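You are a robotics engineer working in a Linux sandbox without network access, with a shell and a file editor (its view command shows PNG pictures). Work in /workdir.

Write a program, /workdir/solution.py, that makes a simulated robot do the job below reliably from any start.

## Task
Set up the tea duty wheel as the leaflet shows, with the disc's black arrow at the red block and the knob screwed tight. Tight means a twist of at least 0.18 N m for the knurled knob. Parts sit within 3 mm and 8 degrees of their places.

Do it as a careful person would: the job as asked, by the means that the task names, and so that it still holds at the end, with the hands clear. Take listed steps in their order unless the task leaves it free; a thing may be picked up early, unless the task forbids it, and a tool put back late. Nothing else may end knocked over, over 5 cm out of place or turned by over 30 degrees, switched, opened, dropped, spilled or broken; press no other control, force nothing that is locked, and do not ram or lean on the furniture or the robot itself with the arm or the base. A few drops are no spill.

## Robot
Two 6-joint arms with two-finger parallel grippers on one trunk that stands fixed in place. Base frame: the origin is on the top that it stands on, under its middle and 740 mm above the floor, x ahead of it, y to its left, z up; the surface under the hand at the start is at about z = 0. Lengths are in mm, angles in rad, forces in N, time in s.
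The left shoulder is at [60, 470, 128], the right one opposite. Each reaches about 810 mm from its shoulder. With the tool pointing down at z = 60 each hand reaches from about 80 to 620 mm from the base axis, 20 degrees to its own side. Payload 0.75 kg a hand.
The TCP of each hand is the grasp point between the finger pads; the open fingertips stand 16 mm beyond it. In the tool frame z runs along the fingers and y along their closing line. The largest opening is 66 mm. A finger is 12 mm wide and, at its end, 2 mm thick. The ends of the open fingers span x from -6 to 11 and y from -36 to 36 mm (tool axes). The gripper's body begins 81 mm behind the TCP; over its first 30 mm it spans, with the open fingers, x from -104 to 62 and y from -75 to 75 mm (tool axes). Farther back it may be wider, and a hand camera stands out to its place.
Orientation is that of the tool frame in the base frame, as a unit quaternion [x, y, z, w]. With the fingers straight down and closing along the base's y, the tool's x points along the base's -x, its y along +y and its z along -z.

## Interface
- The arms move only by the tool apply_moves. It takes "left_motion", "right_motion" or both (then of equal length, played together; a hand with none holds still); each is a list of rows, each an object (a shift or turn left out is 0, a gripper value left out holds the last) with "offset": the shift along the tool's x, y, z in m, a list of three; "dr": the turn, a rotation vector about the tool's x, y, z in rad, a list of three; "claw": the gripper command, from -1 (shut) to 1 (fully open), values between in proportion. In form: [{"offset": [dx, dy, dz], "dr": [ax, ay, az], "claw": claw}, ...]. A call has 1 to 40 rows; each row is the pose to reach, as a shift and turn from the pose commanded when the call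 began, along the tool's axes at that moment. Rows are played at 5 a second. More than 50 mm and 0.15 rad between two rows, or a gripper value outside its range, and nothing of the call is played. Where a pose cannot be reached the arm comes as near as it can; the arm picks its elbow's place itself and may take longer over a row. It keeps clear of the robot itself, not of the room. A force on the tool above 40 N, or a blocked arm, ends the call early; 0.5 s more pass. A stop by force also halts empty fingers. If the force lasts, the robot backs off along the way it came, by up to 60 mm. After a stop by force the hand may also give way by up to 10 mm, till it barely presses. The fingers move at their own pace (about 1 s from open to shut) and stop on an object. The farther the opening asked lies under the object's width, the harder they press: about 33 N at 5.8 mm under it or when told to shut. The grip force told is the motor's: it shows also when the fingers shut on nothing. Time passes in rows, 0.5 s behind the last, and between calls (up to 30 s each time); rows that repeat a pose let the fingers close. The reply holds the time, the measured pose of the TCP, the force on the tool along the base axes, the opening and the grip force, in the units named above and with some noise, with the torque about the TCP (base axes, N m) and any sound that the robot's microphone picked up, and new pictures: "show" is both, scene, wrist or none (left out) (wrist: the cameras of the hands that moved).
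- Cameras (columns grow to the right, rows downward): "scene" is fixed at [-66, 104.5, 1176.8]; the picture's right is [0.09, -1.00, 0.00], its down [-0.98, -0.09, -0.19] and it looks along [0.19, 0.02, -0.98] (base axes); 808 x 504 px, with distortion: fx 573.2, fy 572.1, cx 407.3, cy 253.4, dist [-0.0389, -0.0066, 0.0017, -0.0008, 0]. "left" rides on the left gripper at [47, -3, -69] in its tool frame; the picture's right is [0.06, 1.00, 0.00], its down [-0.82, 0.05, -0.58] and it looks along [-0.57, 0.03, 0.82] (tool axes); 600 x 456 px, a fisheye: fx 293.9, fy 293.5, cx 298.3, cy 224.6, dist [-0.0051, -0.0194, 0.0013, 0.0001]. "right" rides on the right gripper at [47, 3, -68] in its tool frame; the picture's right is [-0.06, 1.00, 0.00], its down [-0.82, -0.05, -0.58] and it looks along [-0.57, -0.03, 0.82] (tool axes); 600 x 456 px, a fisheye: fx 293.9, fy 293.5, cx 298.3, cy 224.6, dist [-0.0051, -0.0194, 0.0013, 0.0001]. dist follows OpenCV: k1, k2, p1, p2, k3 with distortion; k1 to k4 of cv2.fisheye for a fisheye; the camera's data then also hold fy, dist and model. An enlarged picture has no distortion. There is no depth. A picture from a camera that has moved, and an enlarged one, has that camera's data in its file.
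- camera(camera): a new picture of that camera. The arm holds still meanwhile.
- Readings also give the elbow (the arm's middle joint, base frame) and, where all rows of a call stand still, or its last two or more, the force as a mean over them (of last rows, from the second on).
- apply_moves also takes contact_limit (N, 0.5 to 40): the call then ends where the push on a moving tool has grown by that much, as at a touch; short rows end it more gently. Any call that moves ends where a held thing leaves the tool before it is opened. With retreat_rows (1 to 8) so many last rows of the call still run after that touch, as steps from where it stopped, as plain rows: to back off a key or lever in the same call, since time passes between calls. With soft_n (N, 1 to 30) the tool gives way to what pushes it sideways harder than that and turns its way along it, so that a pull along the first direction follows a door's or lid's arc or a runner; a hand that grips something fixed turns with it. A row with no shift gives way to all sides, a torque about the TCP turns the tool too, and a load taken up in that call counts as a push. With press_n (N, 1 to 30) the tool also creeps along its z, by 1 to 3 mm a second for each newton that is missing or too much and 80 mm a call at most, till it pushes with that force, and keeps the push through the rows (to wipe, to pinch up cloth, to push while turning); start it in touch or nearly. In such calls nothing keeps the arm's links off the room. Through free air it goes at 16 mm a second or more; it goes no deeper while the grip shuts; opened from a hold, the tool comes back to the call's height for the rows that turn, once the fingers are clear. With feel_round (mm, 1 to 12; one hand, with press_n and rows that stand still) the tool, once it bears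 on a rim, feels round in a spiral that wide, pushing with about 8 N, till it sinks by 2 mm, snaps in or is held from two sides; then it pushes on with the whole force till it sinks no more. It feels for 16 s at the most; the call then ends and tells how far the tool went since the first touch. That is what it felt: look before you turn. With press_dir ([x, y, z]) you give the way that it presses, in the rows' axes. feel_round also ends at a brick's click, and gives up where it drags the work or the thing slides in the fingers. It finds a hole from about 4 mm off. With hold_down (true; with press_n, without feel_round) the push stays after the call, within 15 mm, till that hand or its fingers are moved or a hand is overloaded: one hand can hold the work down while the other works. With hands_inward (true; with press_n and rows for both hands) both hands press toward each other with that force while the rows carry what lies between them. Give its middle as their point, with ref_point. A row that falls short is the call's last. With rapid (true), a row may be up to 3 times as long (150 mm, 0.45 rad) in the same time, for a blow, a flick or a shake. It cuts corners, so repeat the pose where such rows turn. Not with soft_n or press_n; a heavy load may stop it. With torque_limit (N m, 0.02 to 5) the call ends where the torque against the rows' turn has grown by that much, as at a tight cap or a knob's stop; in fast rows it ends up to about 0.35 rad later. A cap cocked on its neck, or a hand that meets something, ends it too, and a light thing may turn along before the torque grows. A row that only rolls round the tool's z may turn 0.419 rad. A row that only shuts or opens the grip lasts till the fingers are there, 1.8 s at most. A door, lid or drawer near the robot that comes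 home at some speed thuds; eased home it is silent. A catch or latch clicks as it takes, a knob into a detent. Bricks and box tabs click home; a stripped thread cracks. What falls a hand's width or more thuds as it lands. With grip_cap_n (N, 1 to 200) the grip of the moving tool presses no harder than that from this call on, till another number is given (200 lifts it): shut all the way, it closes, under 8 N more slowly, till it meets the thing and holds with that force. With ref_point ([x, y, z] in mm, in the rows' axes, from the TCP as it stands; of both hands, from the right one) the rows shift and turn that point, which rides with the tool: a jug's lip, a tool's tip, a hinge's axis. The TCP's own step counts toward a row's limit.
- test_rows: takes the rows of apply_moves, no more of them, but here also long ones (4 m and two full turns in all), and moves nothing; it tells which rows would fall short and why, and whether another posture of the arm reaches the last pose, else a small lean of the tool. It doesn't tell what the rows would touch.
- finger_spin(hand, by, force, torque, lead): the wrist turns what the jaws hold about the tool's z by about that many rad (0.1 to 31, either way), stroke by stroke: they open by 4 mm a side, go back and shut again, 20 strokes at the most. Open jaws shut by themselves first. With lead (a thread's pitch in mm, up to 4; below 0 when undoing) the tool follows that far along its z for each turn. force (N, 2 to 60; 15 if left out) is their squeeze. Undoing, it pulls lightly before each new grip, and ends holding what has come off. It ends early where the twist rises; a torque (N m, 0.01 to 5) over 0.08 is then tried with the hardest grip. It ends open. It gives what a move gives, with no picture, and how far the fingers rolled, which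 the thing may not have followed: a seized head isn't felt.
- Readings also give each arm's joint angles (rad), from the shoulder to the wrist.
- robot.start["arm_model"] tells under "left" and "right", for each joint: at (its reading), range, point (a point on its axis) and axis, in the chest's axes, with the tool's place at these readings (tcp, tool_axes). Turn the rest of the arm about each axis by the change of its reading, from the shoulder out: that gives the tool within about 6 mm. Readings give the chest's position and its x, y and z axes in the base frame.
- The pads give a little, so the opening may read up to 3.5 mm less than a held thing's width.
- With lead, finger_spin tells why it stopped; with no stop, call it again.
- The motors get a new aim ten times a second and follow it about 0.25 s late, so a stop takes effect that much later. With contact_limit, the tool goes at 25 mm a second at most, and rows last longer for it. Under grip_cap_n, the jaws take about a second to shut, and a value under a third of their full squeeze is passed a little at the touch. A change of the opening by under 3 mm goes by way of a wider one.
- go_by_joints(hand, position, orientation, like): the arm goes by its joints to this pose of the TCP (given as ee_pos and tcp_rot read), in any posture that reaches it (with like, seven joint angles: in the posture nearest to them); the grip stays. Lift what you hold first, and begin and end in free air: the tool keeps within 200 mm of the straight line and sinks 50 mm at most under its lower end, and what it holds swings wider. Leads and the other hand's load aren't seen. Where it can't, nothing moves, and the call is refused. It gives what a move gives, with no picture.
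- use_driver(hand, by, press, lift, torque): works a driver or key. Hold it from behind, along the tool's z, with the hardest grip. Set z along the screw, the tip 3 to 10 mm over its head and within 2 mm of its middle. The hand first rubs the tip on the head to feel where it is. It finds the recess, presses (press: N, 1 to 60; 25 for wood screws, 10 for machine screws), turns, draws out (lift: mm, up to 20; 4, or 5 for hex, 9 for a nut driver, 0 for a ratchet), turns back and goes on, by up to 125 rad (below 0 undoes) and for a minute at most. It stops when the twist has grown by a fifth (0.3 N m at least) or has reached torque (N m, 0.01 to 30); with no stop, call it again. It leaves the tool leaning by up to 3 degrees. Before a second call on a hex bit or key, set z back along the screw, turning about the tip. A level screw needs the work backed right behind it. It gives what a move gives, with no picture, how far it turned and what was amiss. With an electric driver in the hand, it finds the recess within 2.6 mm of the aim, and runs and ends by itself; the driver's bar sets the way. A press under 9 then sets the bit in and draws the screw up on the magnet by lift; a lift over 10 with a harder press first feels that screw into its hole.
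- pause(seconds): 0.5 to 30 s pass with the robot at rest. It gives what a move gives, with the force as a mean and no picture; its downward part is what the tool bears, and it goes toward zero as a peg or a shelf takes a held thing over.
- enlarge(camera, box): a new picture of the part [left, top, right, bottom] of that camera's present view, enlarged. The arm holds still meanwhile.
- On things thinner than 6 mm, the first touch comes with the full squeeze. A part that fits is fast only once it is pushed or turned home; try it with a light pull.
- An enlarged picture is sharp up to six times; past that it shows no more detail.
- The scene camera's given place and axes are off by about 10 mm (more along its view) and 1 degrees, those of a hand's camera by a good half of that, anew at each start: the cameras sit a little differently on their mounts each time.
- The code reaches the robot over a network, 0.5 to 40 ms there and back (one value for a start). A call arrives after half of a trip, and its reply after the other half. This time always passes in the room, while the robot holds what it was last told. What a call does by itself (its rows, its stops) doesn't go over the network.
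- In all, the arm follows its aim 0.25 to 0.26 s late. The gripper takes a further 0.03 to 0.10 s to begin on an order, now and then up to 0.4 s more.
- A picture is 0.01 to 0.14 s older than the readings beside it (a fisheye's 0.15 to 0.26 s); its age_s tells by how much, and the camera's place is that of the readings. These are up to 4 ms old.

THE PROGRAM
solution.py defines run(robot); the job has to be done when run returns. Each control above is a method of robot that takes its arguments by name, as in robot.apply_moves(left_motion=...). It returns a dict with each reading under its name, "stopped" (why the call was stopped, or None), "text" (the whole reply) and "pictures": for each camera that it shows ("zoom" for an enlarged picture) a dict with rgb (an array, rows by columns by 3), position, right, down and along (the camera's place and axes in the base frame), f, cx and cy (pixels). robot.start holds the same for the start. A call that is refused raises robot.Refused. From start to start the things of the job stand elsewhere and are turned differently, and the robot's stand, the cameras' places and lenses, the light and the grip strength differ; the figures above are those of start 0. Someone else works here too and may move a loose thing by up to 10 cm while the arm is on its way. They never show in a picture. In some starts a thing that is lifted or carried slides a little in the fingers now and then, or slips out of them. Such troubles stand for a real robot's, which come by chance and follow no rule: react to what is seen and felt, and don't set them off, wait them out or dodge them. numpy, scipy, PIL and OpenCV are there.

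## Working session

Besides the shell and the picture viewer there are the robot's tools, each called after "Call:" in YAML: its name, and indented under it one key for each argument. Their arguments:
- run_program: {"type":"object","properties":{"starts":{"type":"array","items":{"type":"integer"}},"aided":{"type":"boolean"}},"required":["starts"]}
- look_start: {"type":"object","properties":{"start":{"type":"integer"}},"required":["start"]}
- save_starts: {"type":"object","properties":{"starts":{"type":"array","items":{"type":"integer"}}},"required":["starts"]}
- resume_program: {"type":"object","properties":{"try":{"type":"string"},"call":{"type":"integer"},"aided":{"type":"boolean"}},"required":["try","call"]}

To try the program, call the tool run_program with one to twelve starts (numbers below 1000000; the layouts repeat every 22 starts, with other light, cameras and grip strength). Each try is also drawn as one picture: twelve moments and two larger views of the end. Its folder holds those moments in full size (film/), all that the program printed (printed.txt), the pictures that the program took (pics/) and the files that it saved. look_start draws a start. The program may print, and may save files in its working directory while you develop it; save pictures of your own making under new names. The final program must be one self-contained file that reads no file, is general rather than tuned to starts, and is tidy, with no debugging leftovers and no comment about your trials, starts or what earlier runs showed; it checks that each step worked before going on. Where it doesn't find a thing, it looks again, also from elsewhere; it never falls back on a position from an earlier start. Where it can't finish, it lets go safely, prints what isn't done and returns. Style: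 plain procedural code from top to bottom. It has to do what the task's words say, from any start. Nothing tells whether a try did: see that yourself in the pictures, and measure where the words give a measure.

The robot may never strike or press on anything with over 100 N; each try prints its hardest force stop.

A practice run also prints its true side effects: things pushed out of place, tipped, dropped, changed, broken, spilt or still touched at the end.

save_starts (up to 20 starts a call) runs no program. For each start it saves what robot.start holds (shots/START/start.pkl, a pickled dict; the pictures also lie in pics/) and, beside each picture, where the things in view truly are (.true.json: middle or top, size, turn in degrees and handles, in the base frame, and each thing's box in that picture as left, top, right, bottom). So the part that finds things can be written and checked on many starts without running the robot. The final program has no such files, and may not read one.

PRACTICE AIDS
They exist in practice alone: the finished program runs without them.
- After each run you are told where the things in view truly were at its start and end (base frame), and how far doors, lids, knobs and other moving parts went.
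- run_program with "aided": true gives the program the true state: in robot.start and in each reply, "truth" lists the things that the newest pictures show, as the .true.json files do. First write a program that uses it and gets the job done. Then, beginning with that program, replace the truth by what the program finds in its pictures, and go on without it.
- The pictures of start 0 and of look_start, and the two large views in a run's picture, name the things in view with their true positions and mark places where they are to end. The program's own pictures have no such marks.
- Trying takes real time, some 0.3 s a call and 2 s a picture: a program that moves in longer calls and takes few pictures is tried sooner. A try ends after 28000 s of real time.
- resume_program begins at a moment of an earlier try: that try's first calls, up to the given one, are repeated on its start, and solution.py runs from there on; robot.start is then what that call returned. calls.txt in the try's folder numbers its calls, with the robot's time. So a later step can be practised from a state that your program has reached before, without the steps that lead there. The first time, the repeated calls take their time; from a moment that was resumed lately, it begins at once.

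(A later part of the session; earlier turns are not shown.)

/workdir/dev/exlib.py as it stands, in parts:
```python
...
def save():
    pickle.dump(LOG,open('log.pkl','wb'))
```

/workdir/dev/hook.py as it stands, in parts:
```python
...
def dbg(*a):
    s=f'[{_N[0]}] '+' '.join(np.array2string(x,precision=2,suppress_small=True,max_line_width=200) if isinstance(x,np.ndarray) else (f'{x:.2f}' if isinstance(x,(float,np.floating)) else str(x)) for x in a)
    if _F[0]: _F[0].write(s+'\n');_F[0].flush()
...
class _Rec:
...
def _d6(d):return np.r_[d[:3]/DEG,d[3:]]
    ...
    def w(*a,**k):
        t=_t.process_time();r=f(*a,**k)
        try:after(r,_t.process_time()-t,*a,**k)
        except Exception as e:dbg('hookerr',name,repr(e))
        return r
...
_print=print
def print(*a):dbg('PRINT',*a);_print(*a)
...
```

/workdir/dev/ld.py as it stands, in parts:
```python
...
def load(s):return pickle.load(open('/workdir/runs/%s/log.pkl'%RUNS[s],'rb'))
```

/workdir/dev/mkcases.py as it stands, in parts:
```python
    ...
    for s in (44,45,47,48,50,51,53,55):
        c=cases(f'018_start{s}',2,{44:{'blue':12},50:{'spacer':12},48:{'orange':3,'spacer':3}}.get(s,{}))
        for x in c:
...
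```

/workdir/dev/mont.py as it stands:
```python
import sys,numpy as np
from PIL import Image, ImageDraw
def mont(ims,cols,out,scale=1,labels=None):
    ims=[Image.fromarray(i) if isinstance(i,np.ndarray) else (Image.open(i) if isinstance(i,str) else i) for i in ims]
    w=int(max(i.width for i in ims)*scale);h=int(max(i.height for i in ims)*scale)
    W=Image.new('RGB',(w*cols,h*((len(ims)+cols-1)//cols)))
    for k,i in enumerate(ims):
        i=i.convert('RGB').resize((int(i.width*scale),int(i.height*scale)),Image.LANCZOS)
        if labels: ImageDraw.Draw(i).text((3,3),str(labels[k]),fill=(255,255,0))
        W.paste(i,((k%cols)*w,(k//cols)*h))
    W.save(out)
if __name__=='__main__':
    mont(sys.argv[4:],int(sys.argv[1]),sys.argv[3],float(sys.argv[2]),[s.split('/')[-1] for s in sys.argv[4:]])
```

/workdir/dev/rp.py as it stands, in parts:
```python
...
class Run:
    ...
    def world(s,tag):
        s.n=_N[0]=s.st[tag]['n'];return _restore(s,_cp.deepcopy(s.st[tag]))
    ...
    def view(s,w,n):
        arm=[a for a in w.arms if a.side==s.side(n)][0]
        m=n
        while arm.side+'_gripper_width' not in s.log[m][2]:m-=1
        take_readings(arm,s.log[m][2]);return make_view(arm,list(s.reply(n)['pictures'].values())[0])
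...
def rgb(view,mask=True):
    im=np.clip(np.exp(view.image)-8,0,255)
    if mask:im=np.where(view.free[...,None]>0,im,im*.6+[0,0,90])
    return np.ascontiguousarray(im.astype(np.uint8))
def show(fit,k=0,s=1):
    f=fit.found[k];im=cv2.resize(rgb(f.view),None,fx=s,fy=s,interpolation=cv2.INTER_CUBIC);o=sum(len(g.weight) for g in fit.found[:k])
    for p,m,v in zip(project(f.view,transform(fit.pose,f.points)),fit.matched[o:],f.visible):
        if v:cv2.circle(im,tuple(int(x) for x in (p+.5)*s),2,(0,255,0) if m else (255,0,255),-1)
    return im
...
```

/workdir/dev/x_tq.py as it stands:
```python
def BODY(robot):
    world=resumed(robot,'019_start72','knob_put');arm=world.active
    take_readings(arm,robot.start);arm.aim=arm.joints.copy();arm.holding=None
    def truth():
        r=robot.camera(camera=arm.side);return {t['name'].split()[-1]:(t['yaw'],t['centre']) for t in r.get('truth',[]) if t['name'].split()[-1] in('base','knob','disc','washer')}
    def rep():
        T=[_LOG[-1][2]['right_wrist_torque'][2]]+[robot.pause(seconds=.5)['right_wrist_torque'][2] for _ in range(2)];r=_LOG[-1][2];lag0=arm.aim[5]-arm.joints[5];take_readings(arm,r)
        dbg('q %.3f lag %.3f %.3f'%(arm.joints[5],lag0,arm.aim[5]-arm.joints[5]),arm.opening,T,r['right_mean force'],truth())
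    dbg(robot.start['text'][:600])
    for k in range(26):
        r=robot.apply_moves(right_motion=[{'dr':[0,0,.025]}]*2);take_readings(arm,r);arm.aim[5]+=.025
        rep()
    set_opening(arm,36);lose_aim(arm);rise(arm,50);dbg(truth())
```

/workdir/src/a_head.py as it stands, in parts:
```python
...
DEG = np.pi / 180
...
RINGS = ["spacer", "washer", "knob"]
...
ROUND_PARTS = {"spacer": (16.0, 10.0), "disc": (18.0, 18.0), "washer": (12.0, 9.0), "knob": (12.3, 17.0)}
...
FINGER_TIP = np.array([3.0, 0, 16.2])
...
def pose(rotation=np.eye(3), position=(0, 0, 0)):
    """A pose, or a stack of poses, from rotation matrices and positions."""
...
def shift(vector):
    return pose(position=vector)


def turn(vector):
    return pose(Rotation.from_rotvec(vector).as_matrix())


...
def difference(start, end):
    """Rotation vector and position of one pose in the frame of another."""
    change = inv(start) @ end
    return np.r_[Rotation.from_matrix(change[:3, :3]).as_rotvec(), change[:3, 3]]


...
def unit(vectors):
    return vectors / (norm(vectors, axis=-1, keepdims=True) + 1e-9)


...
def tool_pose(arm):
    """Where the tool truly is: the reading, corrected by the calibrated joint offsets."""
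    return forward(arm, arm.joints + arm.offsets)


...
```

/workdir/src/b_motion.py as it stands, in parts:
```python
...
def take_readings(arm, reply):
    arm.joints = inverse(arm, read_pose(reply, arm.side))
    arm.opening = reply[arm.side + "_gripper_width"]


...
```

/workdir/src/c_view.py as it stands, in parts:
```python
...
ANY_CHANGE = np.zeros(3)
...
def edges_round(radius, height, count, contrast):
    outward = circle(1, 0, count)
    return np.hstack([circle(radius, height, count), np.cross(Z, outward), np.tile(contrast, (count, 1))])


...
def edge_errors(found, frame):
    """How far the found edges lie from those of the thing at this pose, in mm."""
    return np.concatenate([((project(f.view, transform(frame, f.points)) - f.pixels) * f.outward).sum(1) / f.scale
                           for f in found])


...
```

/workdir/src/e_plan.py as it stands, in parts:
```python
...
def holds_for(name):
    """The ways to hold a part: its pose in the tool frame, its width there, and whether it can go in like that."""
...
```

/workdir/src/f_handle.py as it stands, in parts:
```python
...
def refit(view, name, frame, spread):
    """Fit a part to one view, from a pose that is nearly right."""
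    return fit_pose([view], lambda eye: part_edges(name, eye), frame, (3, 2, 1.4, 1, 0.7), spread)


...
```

```bash
cd /workdir; cut -c1-260 runs/020_start72/dbg.txt | sed 's/\.0,/,/g; s/\.0\]/]/g'
```

```text
[0] time: 904.1
left_ee_pos: [283.4, 399, 288.2]
left_tcp_rot: [0.177, 0.984, -0.016, -0.011]
left_ft_force: [-0.8, -0.8, 0.5]
left_wrist_torque: [0.01, 0, -0.04]
left_gripper_width: 66.0
left_gripper_force: 0.1
left_joint angles: [0.279, -0.38, 0, 1.752, 0.035, 1.787, -0.07]
left_elbow: [5.8, 484.9, 428.9]
right_ee_pos: [214.2, 15.2, 84.4]
right_tcp_rot: [-0.113, 0.993, 0, -0.013]
right_ft_force: [-0.7, -2.4, 0.9]
right_wrist_torque: [0.2, -0.07, -0.11]
right_gripper_width: 23.6
right_gripper_force: 33.1
right_joint angles: [1.253, 0.593, 0, 1.176, 0.026, 1.382, 1.021]
right_elbow: [127
[4] q 1.022 lag 0.027 0.025 23.60 [0.03, 0.03, 0.04] [-1, -3.8, 0.07] {'base': (-97, [215, 18, 43]), 'disc': (-97, [215, 18, 45]), 'washer': (-56, [215, 18, 58]), 'knob': (13, [215, 18, 71])}
[8] q 1.048 lag 0.030 0.023 23.60 [0.14, 0.06, 0.02] [-2.23, -6.89, -0.14] {'base': (-97, [215, 18, 43]), 'disc': (-97, [214, 18, 45]), 'washer': (-56, [215, 18, 58]), 'knob': (12, [215, 18, 71])}
[12] q 1.073 lag 0.034 0.023 23.60 [0.13, 0.1, 0.07] [-2.11, -7.72, 0.09] {'base': (-97, [215, 18, 43]), 'disc': (-97, [214, 18, 45]), 'washer': (-57, [215, 18, 58]), 'knob': (10, [215, 18, 71])}
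[16] q 1.096 lag 0.036 0.025 23.60 [0.15, 0.09, 0.07] [1.04, 2.66, 2.8] {'base': (-97, [215, 18, 43]), 'disc': (-98, [215, 18, 45]), 'washer': (-57, [215, 18, 58]), 'knob': (9, [215, 18, 71])}
[20] q 1.117 lag 0.039 0.029 23.60 [0.14, 0.13, 0.11] [0.35, 0.55, 1.39] {'base': (-97, [215, 18, 43]), 'disc': (-98, [215, 18, 45]), 'washer': (-57, [215, 18, 58]), 'knob': (8, [215, 18, 71])}
[24] q 1.139 lag 0.040 0.032 23.60 [0.16, 0.09, 0.09] [-1.69, -4.77, 0.08] {'base': (-97, [215, 18, 43]), 'disc': (-98, [215, 18, 45]), 'washer': (-58, [215, 18, 58]), 'knob': (7, [215, 18, 71])}
[28] q 1.162 lag 0.043 0.035 23.60 [0.17, 0.15, 0.11] [-1.55, -5.32, -0.12] {'base': (-97, [215, 18, 43]), 'disc': (-98, [215, 18, 45]), 'washer': (-58, [215, 18, 58]), 'knob': (6, [215, 18, 71])}
[32] q 1.193 lag 0.034 0.029 23.60 [0.17, 0.08, 0.1] [-0.02, -0.03, 0.61] {'base': (-97, [215, 18, 43]), 'disc': (-98, [215, 18, 45]), 'washer': (-59, [215, 18, 58]), 'knob': (4, [215, 18, 71])}
[36] q 1.213 lag 0.044 0.034 23.60 [0.18, 0.15, 0.12] [-1.65, -4.79, 0.1] {'base': (-97, [215, 18, 43]), 'disc': (-99, [215, 18, 45]), 'washer': (-59, [215, 18, 58]), 'knob': (3, [215, 18, 71])}
[40] q 1.239 lag 0.044 0.032 23.60 [0.24, 0.2, 0.13] [1.32, 2.55, 1.87] {'base': (-97, [215, 18, 43]), 'disc': (-99, [215, 18, 45]), 'washer': (-59, [215, 18, 58]), 'knob': (2, [215, 18, 71])}
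[44] q 1.262 lag 0.049 0.035 23.60 [0.22, 0.15, 0.14] [-1.63, -4.86, 0.14] {'base': (-97, [215, 18, 43]), 'disc': (-99, [215, 18, 45]), 'washer': (-60, [215, 18, 58]), 'knob': (1, [215, 18, 71])}
[48] q 1.290 lag 0.044 0.031 23.60 [0.24, 0.2, 0.14] [0, -0.96, -0.08] {'base': (-97, [215, 18, 43]), 'disc': (-100, [214, 18, 45]), 'washer': (-60, [215, 18, 58]), 'knob': (0, [215, 18, 71])}
[52] q 1.311 lag 0.045 0.035 23.60 [0.32, 0.22, 0.2] [1.41, 4.1, 1.03] {'base': (-97, [215, 18, 43]), 'disc': (-100, [214, 18, 45]), 'washer': (-61, [215, 18, 58]), 'knob': (-1, [215, 18, 71])}
[56] q 1.336 lag 0.048 0.036 23.80 [0.22, 0.21, 0.14] [-0.02, -0.79, 0.1] {'base': (-97, [215, 18, 43]), 'disc': (-100, [214, 18, 45]), 'washer': (-61, [215, 18, 58]), 'knob': (-2, [215, 18, 71])}
[60] q 1.361 lag 0.045 0.035 23.80 [0.25, 0.2, 0.15] [-0.05, -0.75, 0.33] {'base': (-97, [215, 18, 43]), 'disc': (-101, [214, 18, 45]), 'washer': (-62, [215, 18, 58]), 'knob': (-3, [215, 18, 71])}
[64] q 1.387 lag 0.048 0.034 23.80 [0.3, 0.19, 0.18] [-0.35, -1.45, 0.17] {'base': (-97, [215, 18, 43]), 'disc': (-101, [214, 18, 45]), 'washer': (-62, [215, 18, 58]), 'knob': (-4, [215, 18, 71])}
[68] q 1.404 lag 0.053 0.043 23.80 [0.32, 0.24, 0.17] [2.33, 5, 3.12] {'base': (-97, [215, 18, 43]), 'disc': (-101, [214, 18, 45]), 'washer': (-63, [215, 18, 58]), 'knob': (-5, [215, 18, 71])}
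[72] q 1.427 lag 0.055 0.044 23.80 [0.3, 0.24, 0.18] [-1.11, -4.07, 0.26] {'base': (-97, [215, 18, 43]), 'disc': (-101, [214, 18, 45]), 'washer': (-63, [215, 18, 58]), 'knob': (-6, [215, 18, 71])}
[76] q 1.459 lag 0.053 0.038 23.80 [0.31, 0.23, 0.19] [-1.2, -4.17, 0] {'base': (-97, [215, 18, 43]), 'disc': (-102, [214, 18, 45]), 'washer': (-63, [215, 18, 58]), 'knob': (-7, [215, 18, 71])}
[80] q 1.475 lag 0.059 0.046 23.80 [0.35, 0.27, 0.23] [-1.06, -4.48, -0.09] {'base': (-97, [215, 18, 43]), 'disc': (-102, [214, 18, 45]), 'washer': (-64, [215, 18, 58]), 'knob': (-8, [215, 18, 71])}
[84] q 1.498 lag 0.057 0.048 24.00 [0.3, 0.26, 0.21] [0.84, 2.38, 0.07] {'base': (-97, [215, 18, 43]), 'disc': (-102, [214, 18, 45]), 'washer': (-64, [215, 18, 58]), 'knob': (-9, [215, 18, 71])}
[88] q 1.519 lag 0.065 0.052 24.00 [0.37, 0.28, 0.24] [1.01, 2.54, 0.27] {'base': (-97, [215, 18, 43]), 'disc': (-102, [214, 18, 45]), 'washer': (-65, [215, 18, 58]), 'knob': (-10, [215, 18, 71])}
[92] q 1.549 lag 0.057 0.047 24.00 [0.32, 0.26, 0.23] [-0.54, -1.24, 0.22] {'base': (-97, [215, 18, 43]), 'disc': (-103, [214, 18, 45]), 'washer': (-65, [215, 18, 58]), 'knob': (-11, [215, 18, 71])}
[96] q 1.575 lag 0.059 0.047 24.00 [0.36, 0.27, 0.24] [1.85, 6.62, 2.06] {'base': (-97, [215, 18, 43]), 'disc': (-103, [214, 18, 45]), 'washer': (-65, [215, 18, 58]), 'knob': (-11, [215, 18, 71])}
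[100] q 1.595 lag 0.061 0.051 24.00 [0.32, 0.3, 0.25] [1.79, 6.36, 0.36] {'base': (-97, [215, 18, 43]), 'disc': (-103, [214, 18, 45]), 'washer': (-66, [215, 18, 58]), 'knob': (-12, [215, 18, 71])}
[104] q 1.626 lag 0.051 0.045 24.00 [0.32, 0.26, 0.24] [1.07, 3.17, 0.16] {'base': (-97, [215, 18, 43]), 'disc': (-103, [214, 18, 45]), 'washer': (-66, [214, 18, 58]), 'knob': (-13, [215, 18, 71])}
[107] {'base': (-97, [215, 18, 43]), 'disc': (-103, [214, 18, 45]), 'washer': (-66, [214, 18, 58]), 'knob': (-13, [215, 18, 71])}
```

```bash
cd /workdir; for s in 69 75 67; do echo == $s; sed -n '/CHECKPOINT survey/,/roll 2/p' runs/019_start$s/dbg.txt | grep -v "CHECK\|  base" | sed 's/stopped in row/row/; s/; the commanded.*//' | cut -c1-150 | grep -v "touch.* -\?0\.[0-9]* *\]$" ; done | head -150
```

```text
== 69
[240] INSTALLED first look True 71.84
[249] fit_part spacer 0.91 192 [ -17.48 -147.98    4.89] near [ -16. -152.   20.] tilt 0.99 2.90
[252] plan right spacer cost 0.04 w 32.00 holdtilt 0.00 tooltilt 0.99 rest None 2.25
[256]   refit spacer 0.97 102 [-0.03 -0.07 -0.   -0.21 -0.51 -1.29]
[258]   touch [ 0.01  0.01  0.65 -1.15 -1.4   1.46]
[259]   touch [ 0.09  0.51  0.32  0.5  -0.99  1.51]
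[261] picked 30.80
[269]   refit spacer 0.92 85 [-0.88 -3.39  0.   -0.74 -0.71 -1.73]
[276]   refit spacer 0.89 82 [1.7  0.3  0.   0.04 0.01 0.18]
[282] released
[294] inspect spacer [0.28 2.84 0.   0.11 0.32 0.17] share 0.96 128
[294] INSTALLED spacer True 9.89
[303] fit_part disc 0.85 353 [ 251.63 -184.16   18.94] near [ 251.45 -185.06   17.64] tilt 0.20 4.10
[309] plan right disc cost 0.02 w 36.00 holdtilt 0.00 tooltilt 0.20 rest None 0.83
[313]   refit disc 0.85 159 [ 0.04 -0.01  0.    0.11  0.16 -0.3 ]
[315]   touch [-0.15 -0.22 -0.1  -1.39 -0.67 -1.36]
[316]   touch [-0.22 -0.12 -0.1  -1.13 -0.57 -1.07]
[318] picked 35.30
[324]   refit disc 0.85 135 [-0.41  0.17 -0.    0.05  0.94 -0.09]
[329]   refit disc 0.88 139 [-0.11 -0.15 -0.   -0.08 -0.04  0.12]
[335] released
[347] inspect disc [ 0.21 -0.05 -0.08  0.33 -0.11 -1.26] share 0.84 238
[347] INSTALLED disc True 10.25
[364] fit_part washer 0.92 196 [ 16.4  -74.64   3.99] near [ 16. -78.  20.] tilt 1.63 2.36
[671] plan right washer cost 1.90 w 24.00 holdtilt 10.00 tooltilt 9.87 rest [300. -90.  10.] 66.11
[675]   refit washer 0.93 84 [ 0.02 -0.03  0.    0.04 -0.57 -2.14]
[679] picked 22.40
[681]   refit washer 0.94 74 [-0.92  0.94  0.    0.09  0.49  0.29]
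[687]   touch [-0.03 -0.28  0.06 -0.45 -0.18 -1.6 ]
[689] released
[698] fit_part washer 1.00 214 [300.2  -89.48  14.75] near [297.16 -88.87  12.44] tilt 0.78 2.48
[700] plan right washer cost 0.04 w 24.00 holdtilt 0.00 tooltilt 0.78 rest None 1.73
[704]   refit washer 1.00 108 [-0.08 -0.05 -0.   -0.04 -0.09  0.4 ]
[708] picked 22.00
[713]   refit washer 0.91 80 [ 1.75  3.44  0.    0.87 -0.35  0.11]
[720]   refit washer 0.89 77 [-1.03  0.09 -0.   -0.2   0.03  0.5 ]
[724]   touch [ 0.01 -0.45  0.07 -0.62  0.06 -1.07]
[726] released
[738] inspect washer [ 0.11  0.12  0.   -0.1  -0.11  0.04] share 0.65 85
[738] INSTALLED washer True 79.85
[747] fit_part knob 0.99 179 [ 182.51 -308.85   20.56] near [ 182. -312.   20.] tilt 1.43 3.04
[749] plan right knob cost 0.06 w 24.60 holdtilt 0.00 tooltilt 1.43 rest None 2.37
[753]   refit knob 1.00 90 [-0.04  0.07 -0.    0.37 -0.58  0.49]
[757] picked 25.10
[763]   refit knob 0.97 72 [-0.37  0.42  0.   -0.41  0.2  -0.74]
[770]   refit knob 0.99 72 [ 0.56  0.06 -0.   -0.1   0.17 -0.17]
[773]   touch [-0.07  0.05 -0.18 -0.01  0.58 -1.65]
[774]   roll 2.15 False q 2.60 [199.41  27.62  90.06] 24.30 [20.8, [-0.1, 0.12, 0.01], [0.5, 2.2, 6.1]] []
== 75
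[234] INSTALLED first look True 68.74
[245] fit_part spacer 0.88 190 [-31.28 164.65   8.42] near [-26. 168.  20.] tilt 3.35 2.81
[248] plan left spacer cost 0.13 w 32.00 holdtilt 0.00 tooltilt 3.35 rest None 2.30
[252]   refit spacer 1.00 107 [-0.19  0.03 -0.    0.04 -0.13 -1.06]
[256] picked 30.90
[264]   refit spacer 0.99 88 [-3.3   0.73 -0.   -0.64 -0.99 -1.98]
[271]   refit spacer 0.98 87 [ 0.08  0.25  0.   -0.01  0.   -0.02]
[274]   touch [-0.08 -0.1   0.    0.1   0.27  1.29]
[275]   touch [-0.23 -0.27 -0.01 -0.1  -0.34 -1.64]
[276]   touch [ 0.02 -0.33 -0.01 -0.17 -0.28 -2.25]
[278] released
[290] inspect spacer [-1.01 -2.33  0.    0.07 -0.71  0.3 ] share 0.87 119
[290] INSTALLED spacer True 9.98
[301] fit_part disc 0.64 267 [ 246.53 -292.9    20.21] near [ 245.8  -292.33   17.51] tilt 0.78 4.28
[307] plan right disc cost 0.03 w 36.00 holdtilt 0.00 tooltilt 0.78 rest None 1.06
[312]   refit disc 0.86 168 [ 0.33  0.5  -0.   -0.04  0.85 -2.2 ]
[316] picked 35.00
[323]   refit disc 0.81 131 [ 0.54  0.73 -0.    0.47  1.21 -2.25]
[328]   refit disc 0.82 132 [ 0.04 -0.07 -0.   -0.   -0.05  0.02]
[331]   touch [ 0.2   0.16  0.16  1.5   0.78 -3.14]
[333]   touch [-0.02 -0.1   0.05  0.63 -0.34 -1.42]
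[335] released
[347] inspect disc [-0.17  0.27  0.29  0.68  0.37 -0.6 ] share 0.82 234
[347] INSTALLED disc True 10.71
[356] fit_part washer 0.93 202 [ 102.9  -313.42   15.88] near [ 102. -314.   20.] tilt 1.05 2.50
[358] plan right washer cost 0.05 w 24.00 holdtilt 0.00 tooltilt 1.05 rest None 2.08
[362]   refit washer 1.00 109 [ 0.06 -0.05 -0.    0.12  0.4  -0.89]
[366] picked 22.10
[371]   refit washer 0.98 89 [-3.69  2.46  0.    0.53  1.14 -1.87]
[378]   refit washer 0.89 80 [ 0.17 -0.7   0.    0.02 -0.05  0.24]
[381]   touch [-0.37 -0.29 -0.03 -0.47  0.23 -1.77]
[382]   touch [-0.18 -0.56 -0.03 -0.84  0.05 -2.56]
[383]   touch [-0.22 -0.45 -0.04 -0.9   0.13 -2.73]
[385] released
[397] inspect washer [ 1.2  -0.45  0.    0.37  0.22  1.02] share 0.69 85
[397] INSTALLED washer True 9.15
[406] PRINT knob: the right arm stopped: out of reach
[418] fit_part knob 0.05 9 [-40.76 175.38  23.17] near [-32. 164.  20.] tilt 46.43 1.84
[470] survey 18.44 {'disc': [], 'red': [(180, 132), (178, 92)], 'yellow': [(136, 208), (-150, -400), (-154, 404), (-154, -312)], 'green': [(278, 194),
[507] fit_part knob 0.86 155 [ 119.38 -358.26   19.69] near [ 118. -362.   20.] tilt 0.19 3.01
[784] plan right knob cost 3.21 w 24.60 holdtilt 20.00 tooltilt 20.07 rest [ 270. -150.   10.] 75.35
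[790]   refit knob 0.79 71 [-0.    0.01 -0.    0.53  0.23  3.  ]
[792]   touch [-0.04 -0.14  0.27 -1.65  0.7  -1.08]
[795] picked 24.50
[797]   refit knob 0.99 70 [-1.8   0.35  0.   -0.41 -0.1   0.22]
[802]   touch [-0.12  0.02 -0.02  0.72 -1.8  -3.04]
[804] released
[813] fit_part knob 0.95 171 [ 272.26 -149.4    18.93] near [ 271.62 -149.97   17.35] tilt 1.49 3.15
[815] plan right knob cost 0.06 w 24.60 holdtilt 0.00 tooltilt 1.49 rest None 1.84
[819]   refit knob 0.80 72 [-0.01  0.12  0.    1.05  1.19  3.05]
[823] picked 24.80
[828]   refit knob 0.97 72 [ 1.04 -0.75  0.    0.25 -0.35 -0.05]
[835]   refit knob 0.97 73 [-1.1   0.9  -0.   -0.34 -0.53 -0.48]
[838]   touch [-0.11 -0.03 -0.08 -0.95  0.17 -1.3 ]
[839]   roll 2.42 False q 2.60 [193.47 -18.41  89.81] 24.80 [33.0, [0.11, -0.15, 0.01], [0.1, 0.9, 4.7]] []
== 67
[241] INSTALLED first look True 74.67
[250] fit_part spacer 0.98 206 [  44.29 -141.83    5.85] near [  46. -146.   20.] tilt 1.23 2.75
[252] plan right spacer cost 0.05 w 32.00 holdtilt 0.00 tooltilt 1.23 rest None 1.73
[256]   refit spacer 1.00 106 [-0.05  0.08 -0.   -0.68  0.17 -1.52]
[260] picked 31.00
[265]   refit spacer 0.90 82 [-3.86  1.32  0.   -0.56  0.63 -1.48]
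[272]   refit spacer 0.92 84 [-0.13 -0.25 -0.   -0.   -0.05  0.13]
[275]   touch [-0.05 -0.01  0.06 -1.36  0.6   1.25]
[278] released
[290] inspect spacer [ 2.65 -0.2   0.   -0.24  0.04  0.38] share 0.93 125
[290] INSTALLED spacer True 8.49
[299] fit_part disc 0.89 372 [ 240.22 -196.73   18.42] near [ 239.84 -196.69   17.71] tilt 0.42 4.22
[305] plan right disc cost 0.02 w 36.00 holdtilt 0.00 tooltilt 0.42 rest None 1.09
[309]   refit disc 0.85 161 [-0.39 -0.54  0.   -0.52  0.24 -0.25]
[313] picked 34.60
[319]   refit disc 0.92 144 [-0.89 -0.8   0.   -0.03  0.   -0.13]
[324]   refit disc 0.91 142 [ 0.08  0.05  0.    0.06 -0.03 -0.06]
[330] released
[342] inspect disc [ 0.01 -0.06 -0.25 -0.21 -0.2  -0.67] share 0.84 241
[342] INSTALLED disc True 10.77
[351] fit_part washer 0.99 212 [ 113.43 -247.73   14.75] near [ 114. -248.   20.] tilt 1.24 2.47
[353] plan right washer cost 0.05 w 24.00 holdtilt 0.00 tooltilt 1.24 rest None 1.99
[357]   refit washer 1.00 108 [-0.01  0.   -0.    0.3  -0.07 -0.39]
[359]   touch [-0.07  0.14  0.01 -0.54  1.14  1.18]
[360]   touch [ 0.11  0.27 -0.15  1.18  0.53  1.96]
[362] picked 22.40
[368]   refit washer 0.97 85 [ 2.71  2.93  0.    1.02 -0.88 -0.61]
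[375]   refit washer 0.90 79 [-0.14 -0.35 -0.   -0.18  0.16  0.57]
[379]   touch [-0.24 -0.41  0.05 -1.14  0.99 -1.01]
[381] released
[393] inspect washer [2.01 2.29 0.   0.37 0.47 0.99] share 0.59 81
[393] INSTALLED washer True 9.05
[402] fit_part knob 0.93 168 [ 218.75 -301.2    19.63] near [ 220. -302.   20.] tilt 0.51 1.92
[404] plan right knob cost 0.02 w 24.60 holdtilt 0.00 tooltilt 0.51 rest None 1.91
[408]   refit knob 1.00 90 [ 0.01  0.01 -0.    0.26  0.18  0.47]
[412] picked 24.80
[418]   refit knob 1.00 72 [-0.24  0.2   0.   -0.23 -0.66 -0.  ]
[425]   refit knob 1.00 72 [ 0.13  0.29 -0.   -0.1  -0.06 -0.13]
[428]   touch [-0.04 -0.08 -0.12 -0.67  0.53 -1.55]
[429]   roll 2.36 False q 2.59 [198.09  23.36  90.11] 24.80 [26.9, [-0.12, -0.16, 0.03], [0.8, 2.5, 8.0]] []
```

```bash
cd /workdir; cat > /tmp/t1.py <<'E'
import pickle,glob
for f in sorted(glob.glob('runs/01[89]*/log.pkl')):
    L=pickle.load(open(f,'rb'))['log']
    for n,e in enumerate(L,1):
        if e[0]=='apply_moves' and 'out of reach' in e[2]['text']:
            rows=list(e[1].values())[0]
            print(f[5:16],n,len(rows),[l[:260] for l in e[2]['text'].split('\n') if 'reach' in l])
E
./py /tmp/t1.py; cat > /tmp/t2.py <<'E'
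exec(open('dev/rp.py').read())
_F[0]=None
R=Run('019_start72');w=R.world('disc');ims=[]
for n in [p for p in R.pics if 349<p<=400]:
    v=R.view(w,n)
    if v.image.shape[1]==600:ims.append(cv2.resize(rgb(v),(500,500)));_print(n)
Image.fromarray(np.vstack([np.hstack((ims+ims)[k:k+4]) for k in (0,4)])).save('/tmp/m.png')
E
./py /tmp/t2.py
```

```text
018_start47 389 24 ["left hand out of reach, approached as far as the arm can: row 23 (row 23: the arm would meet the robot's body; short by 3.0 mm and 0.0 rad)"]
018_start51 906 18 ["right hand out of reach, approached as far as the arm can: row 14 (row 14: the arm would meet the robot's body; short by 4.0 mm and 0.0 rad)"]
019_start72 423 11 ["right hand out of reach, approached as far as the arm can: row 8 (row 8: the arm would meet the robot's body; short by 5.0 mm and 0.0 rad)"]
019_start75 406 21 ["right hand out of reach, approached as far as the arm can: row 17 (row 17: the arm would meet the robot's body; short by 6.0 mm and 0.017 rad)"]
354
358
364
373
380
392
398
```

View /tmp/m.png

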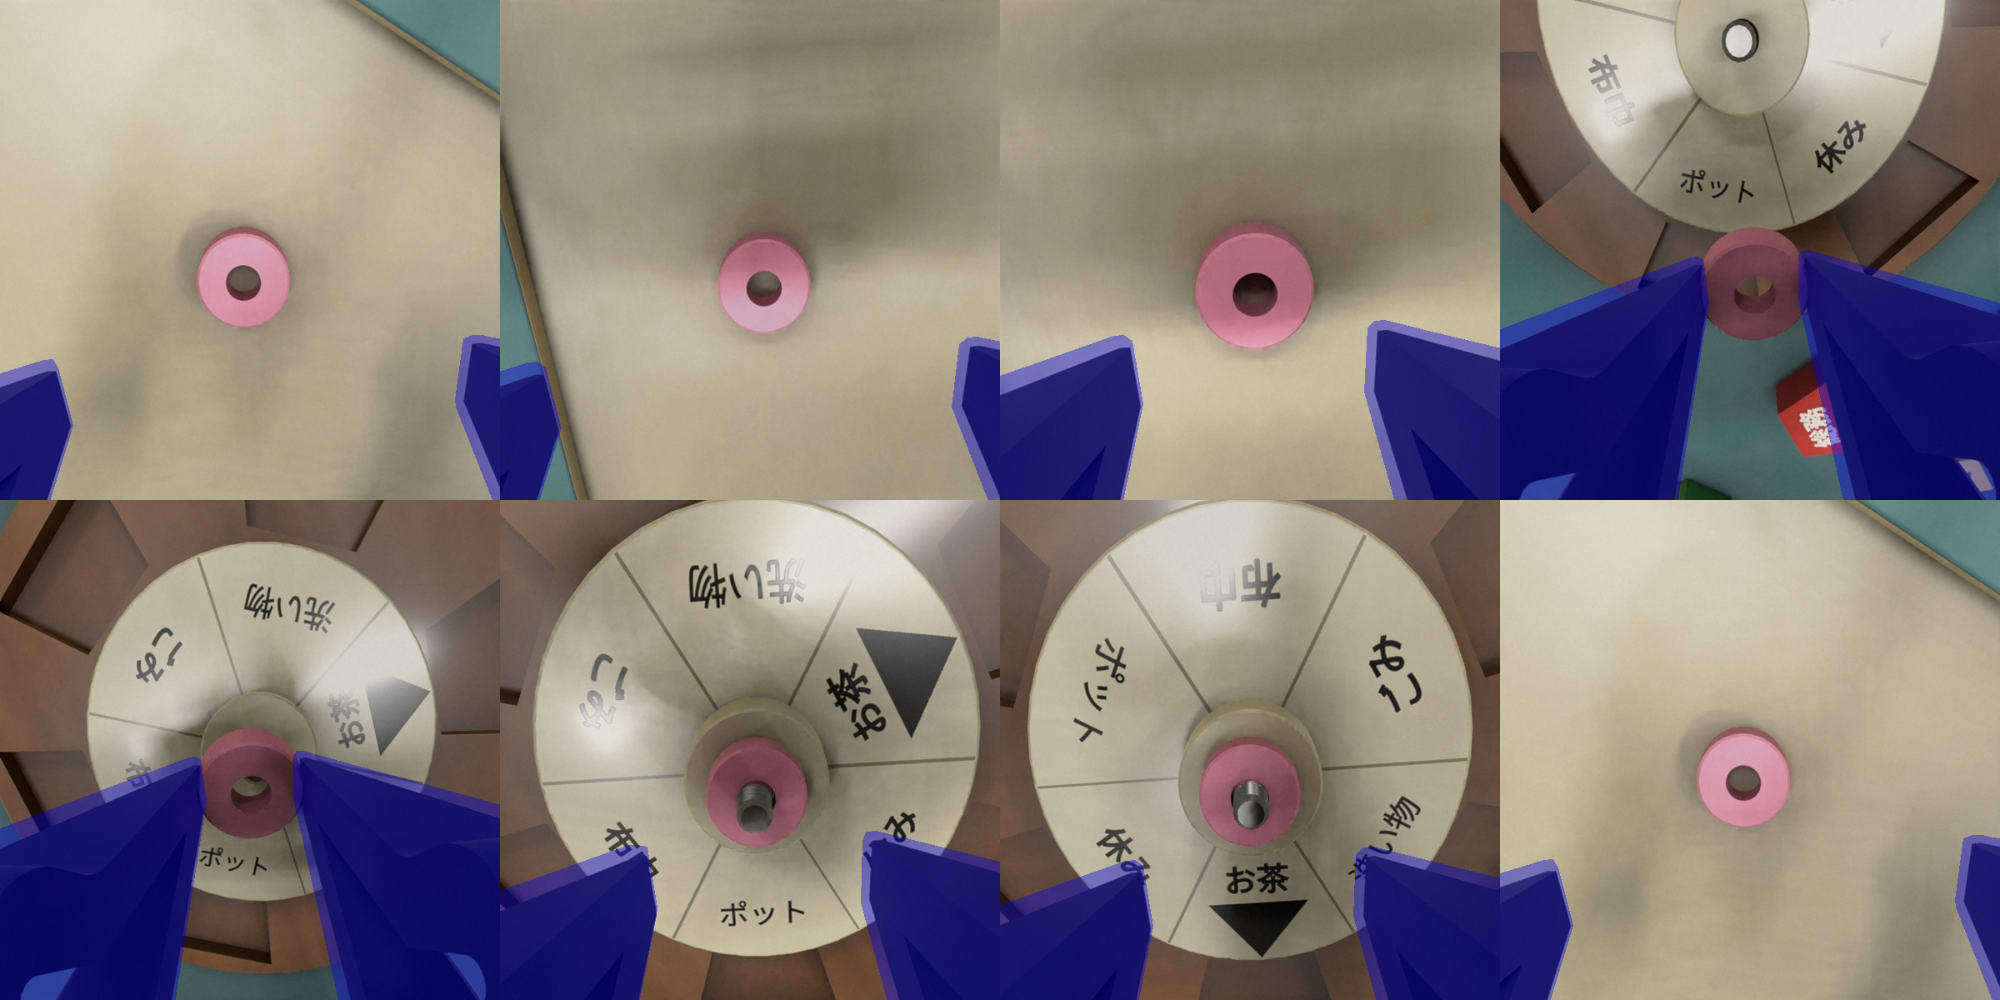

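```bash
cd /workdir; cat > /tmp/t2.py <<'E'
exec(open('dev/rp.py').read())
_F[0]=None
R=Run('019_start72');w=R.world('disc');ims=[]
hold=[h for h in holds_for('washer') if h.cost==0][0].pose
for n in (373,380):
    v=R.view(w,n)
    for pitch in (-12,-6,0,6,12):
      for z in (-2,0,2):
        e=v.tool@shift(FINGER_TIP)@turn(Y*pitch*DEG)@shift(Z*z-FINGER_TIP)@hold
        f=refit(v,'washer',e,np.r_[0.02+0.2*abs(hold[1,:3]),3,3,3])
        _print(n,pitch,z,round(f.share,2),f.count,_d6(difference(v.tool@hold,f.pose)))
        if z==0 and pitch in(0,-6):ims.append(show(f,0,2)[500:1000,350:850])
Image.fromarray(np.hstack(ims)).save('/tmp/m.png')
E
./py /tmp/t2.py
```

```text
373 -12 -2 0.65 45 [ -0.04 -12.75  -0.    -1.75   0.48   1.36]
373 -12 0 0.64 44 [ -0.04 -15.3   -0.    -1.27   0.46   0.66]
373 -12 2 0.62 43 [ -0.01 -18.23  -0.    -0.78   0.46  -0.03]
373 -6 -2 0.9 81 [-0.38  4.01 -0.02  0.47  0.44 -1.23]
373 -6 0 0.9 81 [-0.39  3.92 -0.02  0.52  0.43 -1.35]
373 -6 2 0.64 44 [ -0.02 -16.34  -0.    -1.04   0.47   0.29]
373 0 -2 0.9 81 [-0.39  4.07 -0.    0.46  0.44 -1.22]
373 0 0 0.9 81 [-0.39  3.98 -0.    0.51  0.43 -1.34]
373 0 2 0.89 81 [-0.41  3.88 -0.    0.57  0.42 -1.46]
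373 6 -2 0.9 81 [-0.4   4.14  0.02  0.45  0.44 -1.21]
373 6 0 0.9 81 [-0.4   4.05  0.02  0.51  0.43 -1.33]
373 6 2 0.9 81 [-0.4   3.96  0.02  0.56  0.42 -1.45]
373 12 -2 0.91 82 [-0.4   4.21  0.04  0.45  0.44 -1.2 ]
373 12 0 0.91 82 [-0.41  4.11  0.04  0.5   0.43 -1.32]
373 12 2 0.9 81 [-0.42  4.01  0.05  0.55  0.42 -1.44]
380 -12 -2 0.91 83 [-0.33  3.88 -0.04  0.52  0.4  -1.33]
380 -12 0 0.74 51 [ -0.04 -16.45  -0.01  -1.08   0.39   0.39]
380 -12 2 0.74 51 [ -0.03 -18.91  -0.    -0.7    0.38  -0.12]
380 -6 -2 0.92 84 [-0.34  3.95 -0.02  0.51  0.4  -1.32]
380 -6 0 0.9 82 [-0.36  3.83 -0.02  0.56  0.4  -1.44]
380 -6 2 0.74 51 [ -0.04 -16.89  -0.    -0.96   0.38   0.19]
380 0 -2 0.92 84 [-0.35  4.01 -0.    0.51  0.4  -1.31]
380 0 0 0.92 84 [-0.35  3.93 -0.    0.55  0.4  -1.42]
380 0 2 0.91 83 [-0.36  3.81 -0.    0.6   0.39 -1.52]
380 6 -2 0.92 84 [-0.36  4.07  0.02  0.5   0.41 -1.3 ]
380 6 0 0.92 84 [-0.36  3.99  0.02  0.55  0.4  -1.41]
380 6 2 0.91 83 [-0.37  3.87  0.02  0.6   0.39 -1.52]
380 12 -2 0.94 85 [-0.35  4.19  0.04  0.48  0.42 -1.25]
380 12 0 0.92 84 [-0.37  4.05  0.04  0.54  0.4  -1.4 ]
380 12 2 0.92 84 [-0.37  3.97  0.04  0.59  0.39 -1.5 ]
```

View /tmp/m.png

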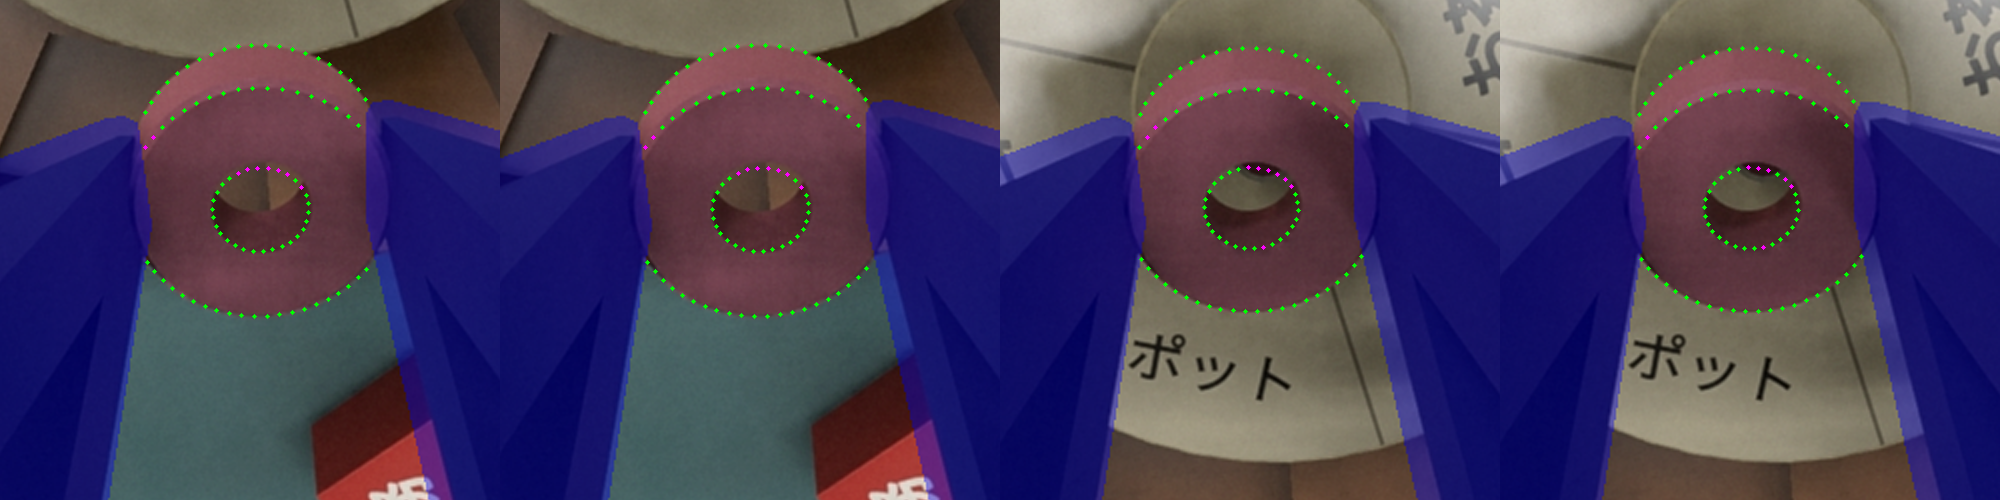

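```bash
cd /workdir; cat > /tmp/t2.py <<'E'
exec(open('dev/rp.py').read())
import re
_F[0]=None
S=[]
for run in [f'018_start{s}' for s in (45,47,48,51)]+[f'019_start{s}' for s in (72,69,75,67)]:
    R=Run(run);w=R.world('survey');L=open(R.dir+'/dbg.txt').read().split('\n')
    for i,l in enumerate(L):
        m=re.match(r'\[(\d+)\] picked',l)
        if not m:continue
        pl=[x for x in L[:i] if ' plan ' in x][-1].split();name=pl[3]
        ft=float([x for x in L[:i] if 'fit_part '+name in x][-1].split()[-2])
        if name not in RINGS or ft>6 or 'holdtilt 0.00' not in ' '.join(pl):continue
        n=int(m[1]);arm=[a for a in w.arms if a.side==pl[2]][0];take_readings(arm,R.log[n-1][2]);T=tool_pose(arm)
        p=[p for p in R.pics if p>n][0];v=R.view(w,p)
        hold=[h for h in holds_for(name) if h.cost==0][0].pose.copy();hold[:3,:3]=T[:3,:3].T
        S.append((run[-2:],name,v,hold))
def mk(e,rh,ef):
    def edges(name,eye):
        r,h=ROUND_PARTS[name];E=[edges_round(r-e,h/2-e,60,ANY_CHANGE),edges_round(rh,h/2,30,ANY_CHANGE)]
        if name!='knob':
            foot=edges_round(r-ef,-h/2+ef,60,ANY_CHANGE);E.append(foot[(unit(eye-foot[:,:3])*foot[:,:3]*[1,1,0]).sum(1)>.1*r])
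        return np.vstack(E)
    return edges
for name in RINGS:
  for e,rh,ef in [(0,4.4,0),(.3,4.4,.3),(.3,4.6,.3),(.2,4.6,.5),(.4,4.7,.4),(0,4.6,0),(0,4.1,0),(.3,4.1,.3)]:
    part_edges=mk(e,rh,ef);o=[]
    for s,nm,v,hold in S:
        if nm!=name:continue
        fs=[refit(v,name,v.tool@shift(-Z*z)@hold,np.r_[0.02+0.2*abs(hold[1,:3]),3,3,3]) for z in(0,1.5)];f=max(fs,key=lambda f:f.score)
        zz=(inv(v.tool)@f.pose)[:3,2]-hold[:3,2];d=(inv(v.tool)@f.pose)[:3,3]-hold[:3,3];er=edge_errors(f.found,f.pose)
        o.append((zz[0]/DEG,f.share,np.median(abs(er)),*d))
    o=np.array(o);_print(name,e,rh,ef,'tilt',o[:,0],'mean',o.mean(0)[1:])
E
./py /tmp/t2.py
```

```text
spacer 0 4.4 0 tilt [ 1.25 -1.4  -0.69 -2.47 -2.34 -1.33  1.87 -1.32] mean [ 0.93  0.11 -0.81  0.16  1.39]
spacer 0.3 4.4 0.3 tilt [ 0.81  0.9   0.67 -2.69 -2.66 -0.95  1.49 -0.65] mean [ 0.94  0.1   0.18  0.24 -0.48]
spacer 0.3 4.6 0.3 tilt [ 0.69  0.53  0.59 -2.48 -2.2  -0.65  1.74 -0.56] mean [ 0.95  0.09  0.15  0.27 -0.39]
spacer 0.2 4.6 0.5 tilt [-0.98 -0.76 -1.2  -4.06 -2.96 -1.92 -0.09 -1.49] mean [ 0.96  0.09  0.59  0.29 -0.88]
spacer 0.4 4.7 0.4 tilt [ 0.91  0.96  0.65 -2.66 -2.55 -0.66  1.75 -0.42] mean [ 0.94  0.1   0.46  0.28 -0.97]
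spacer 0 4.6 0 tilt [ 0.97 -2.29 -0.94 -2.24 -2.49 -2.38  1.85 -2.17] mean [ 0.97  0.1  -0.82  0.18  1.37]
spacer 0 4.1 0 tilt [ 1.61  1.72 -0.21 -2.6  -2.61 -0.52  2.42 -0.79] mean [ 0.87  0.12 -0.86  0.12  1.57]
spacer 0.3 4.1 0.3 tilt [ 1.33 -1.77 -0.61 -3.11 -2.98  1.54  2.02 -1.33] mean [ 0.88  0.11  0.23  0.25 -0.59]
washer 0 4.4 0 tilt [-3.55 -3.24 -3.26 14.02] mean [ 0.87  0.12 -0.48  0.32 -0.17]
washer 0.3 4.4 0.3 tilt [-3.77 -3.57 -3.56 14.39] mean [ 0.88  0.1   0.73  0.33 -2.43]
washer 0.3 4.6 0.3 tilt [-3.72 -3.46 -3.56 14.4 ] mean [ 0.91  0.15  0.67  0.32 -2.28]
washer 0.2 4.6 0.5 tilt [-5.63 -5.31 -5.27 12.66] mean [ 0.9   0.16  1.1   0.31 -2.73]
washer 0.4 4.7 0.4 tilt [-3.94 -3.73 -3.72 14.45] mean [ 0.88  0.15  1.12  0.33 -3.15]
washer 0 4.6 0 tilt [-3.3  -3.11 -3.16 14.48] mean [ 0.92  0.09 -0.59  0.32  0.06]
washer 0 4.1 0 tilt [-3.7  -3.41 -3.41 14.63] mean [ 0.77  0.17 -0.51  0.33 -0.14]
washer 0.3 4.1 0.3 tilt [-4.18 -3.93 -3.93 14.23] mean [ 0.82  0.13  0.86  0.32 -2.76]
knob 0 4.4 0 tilt [-1.28  0.23 -0.18  0.42] mean [ 0.99  0.04 -0.86  0.27  0.28]
knob 0.3 4.4 0.3 tilt [-0.13  1.38  1.11  1.58] mean [ 0.99  0.08 -0.31  0.27 -1.05]
knob 0.3 4.6 0.3 tilt [-0.52  0.76  0.66  1.02] mean [ 0.82  0.13 -0.1   0.28 -1.32]
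knob 0.2 4.6 0.5 tilt [-0.82  0.52  0.35  0.75] mean [ 0.94  0.14 -0.35  0.28 -0.8 ]
knob 0.4 4.7 0.4 tilt [-0.23  0.96  0.85  1.24] mean [ 0.74  0.2   0.18  0.28 -1.89]
knob 0 4.6 0 tilt [-1.4   0.11 -0.06  0.35] mean [ 0.99  0.16 -0.91  0.28  0.33]
knob 0 4.1 0 tilt [-2.14 -0.31 -0.38 -0.25] mean [ 0.99  0.17 -0.47  0.28 -0.24]
knob 0.3 4.1 0.3 tilt [-0.74  0.55  0.78  0.75] mean [ 0.99  0.07  0.12  0.28 -1.56]
```

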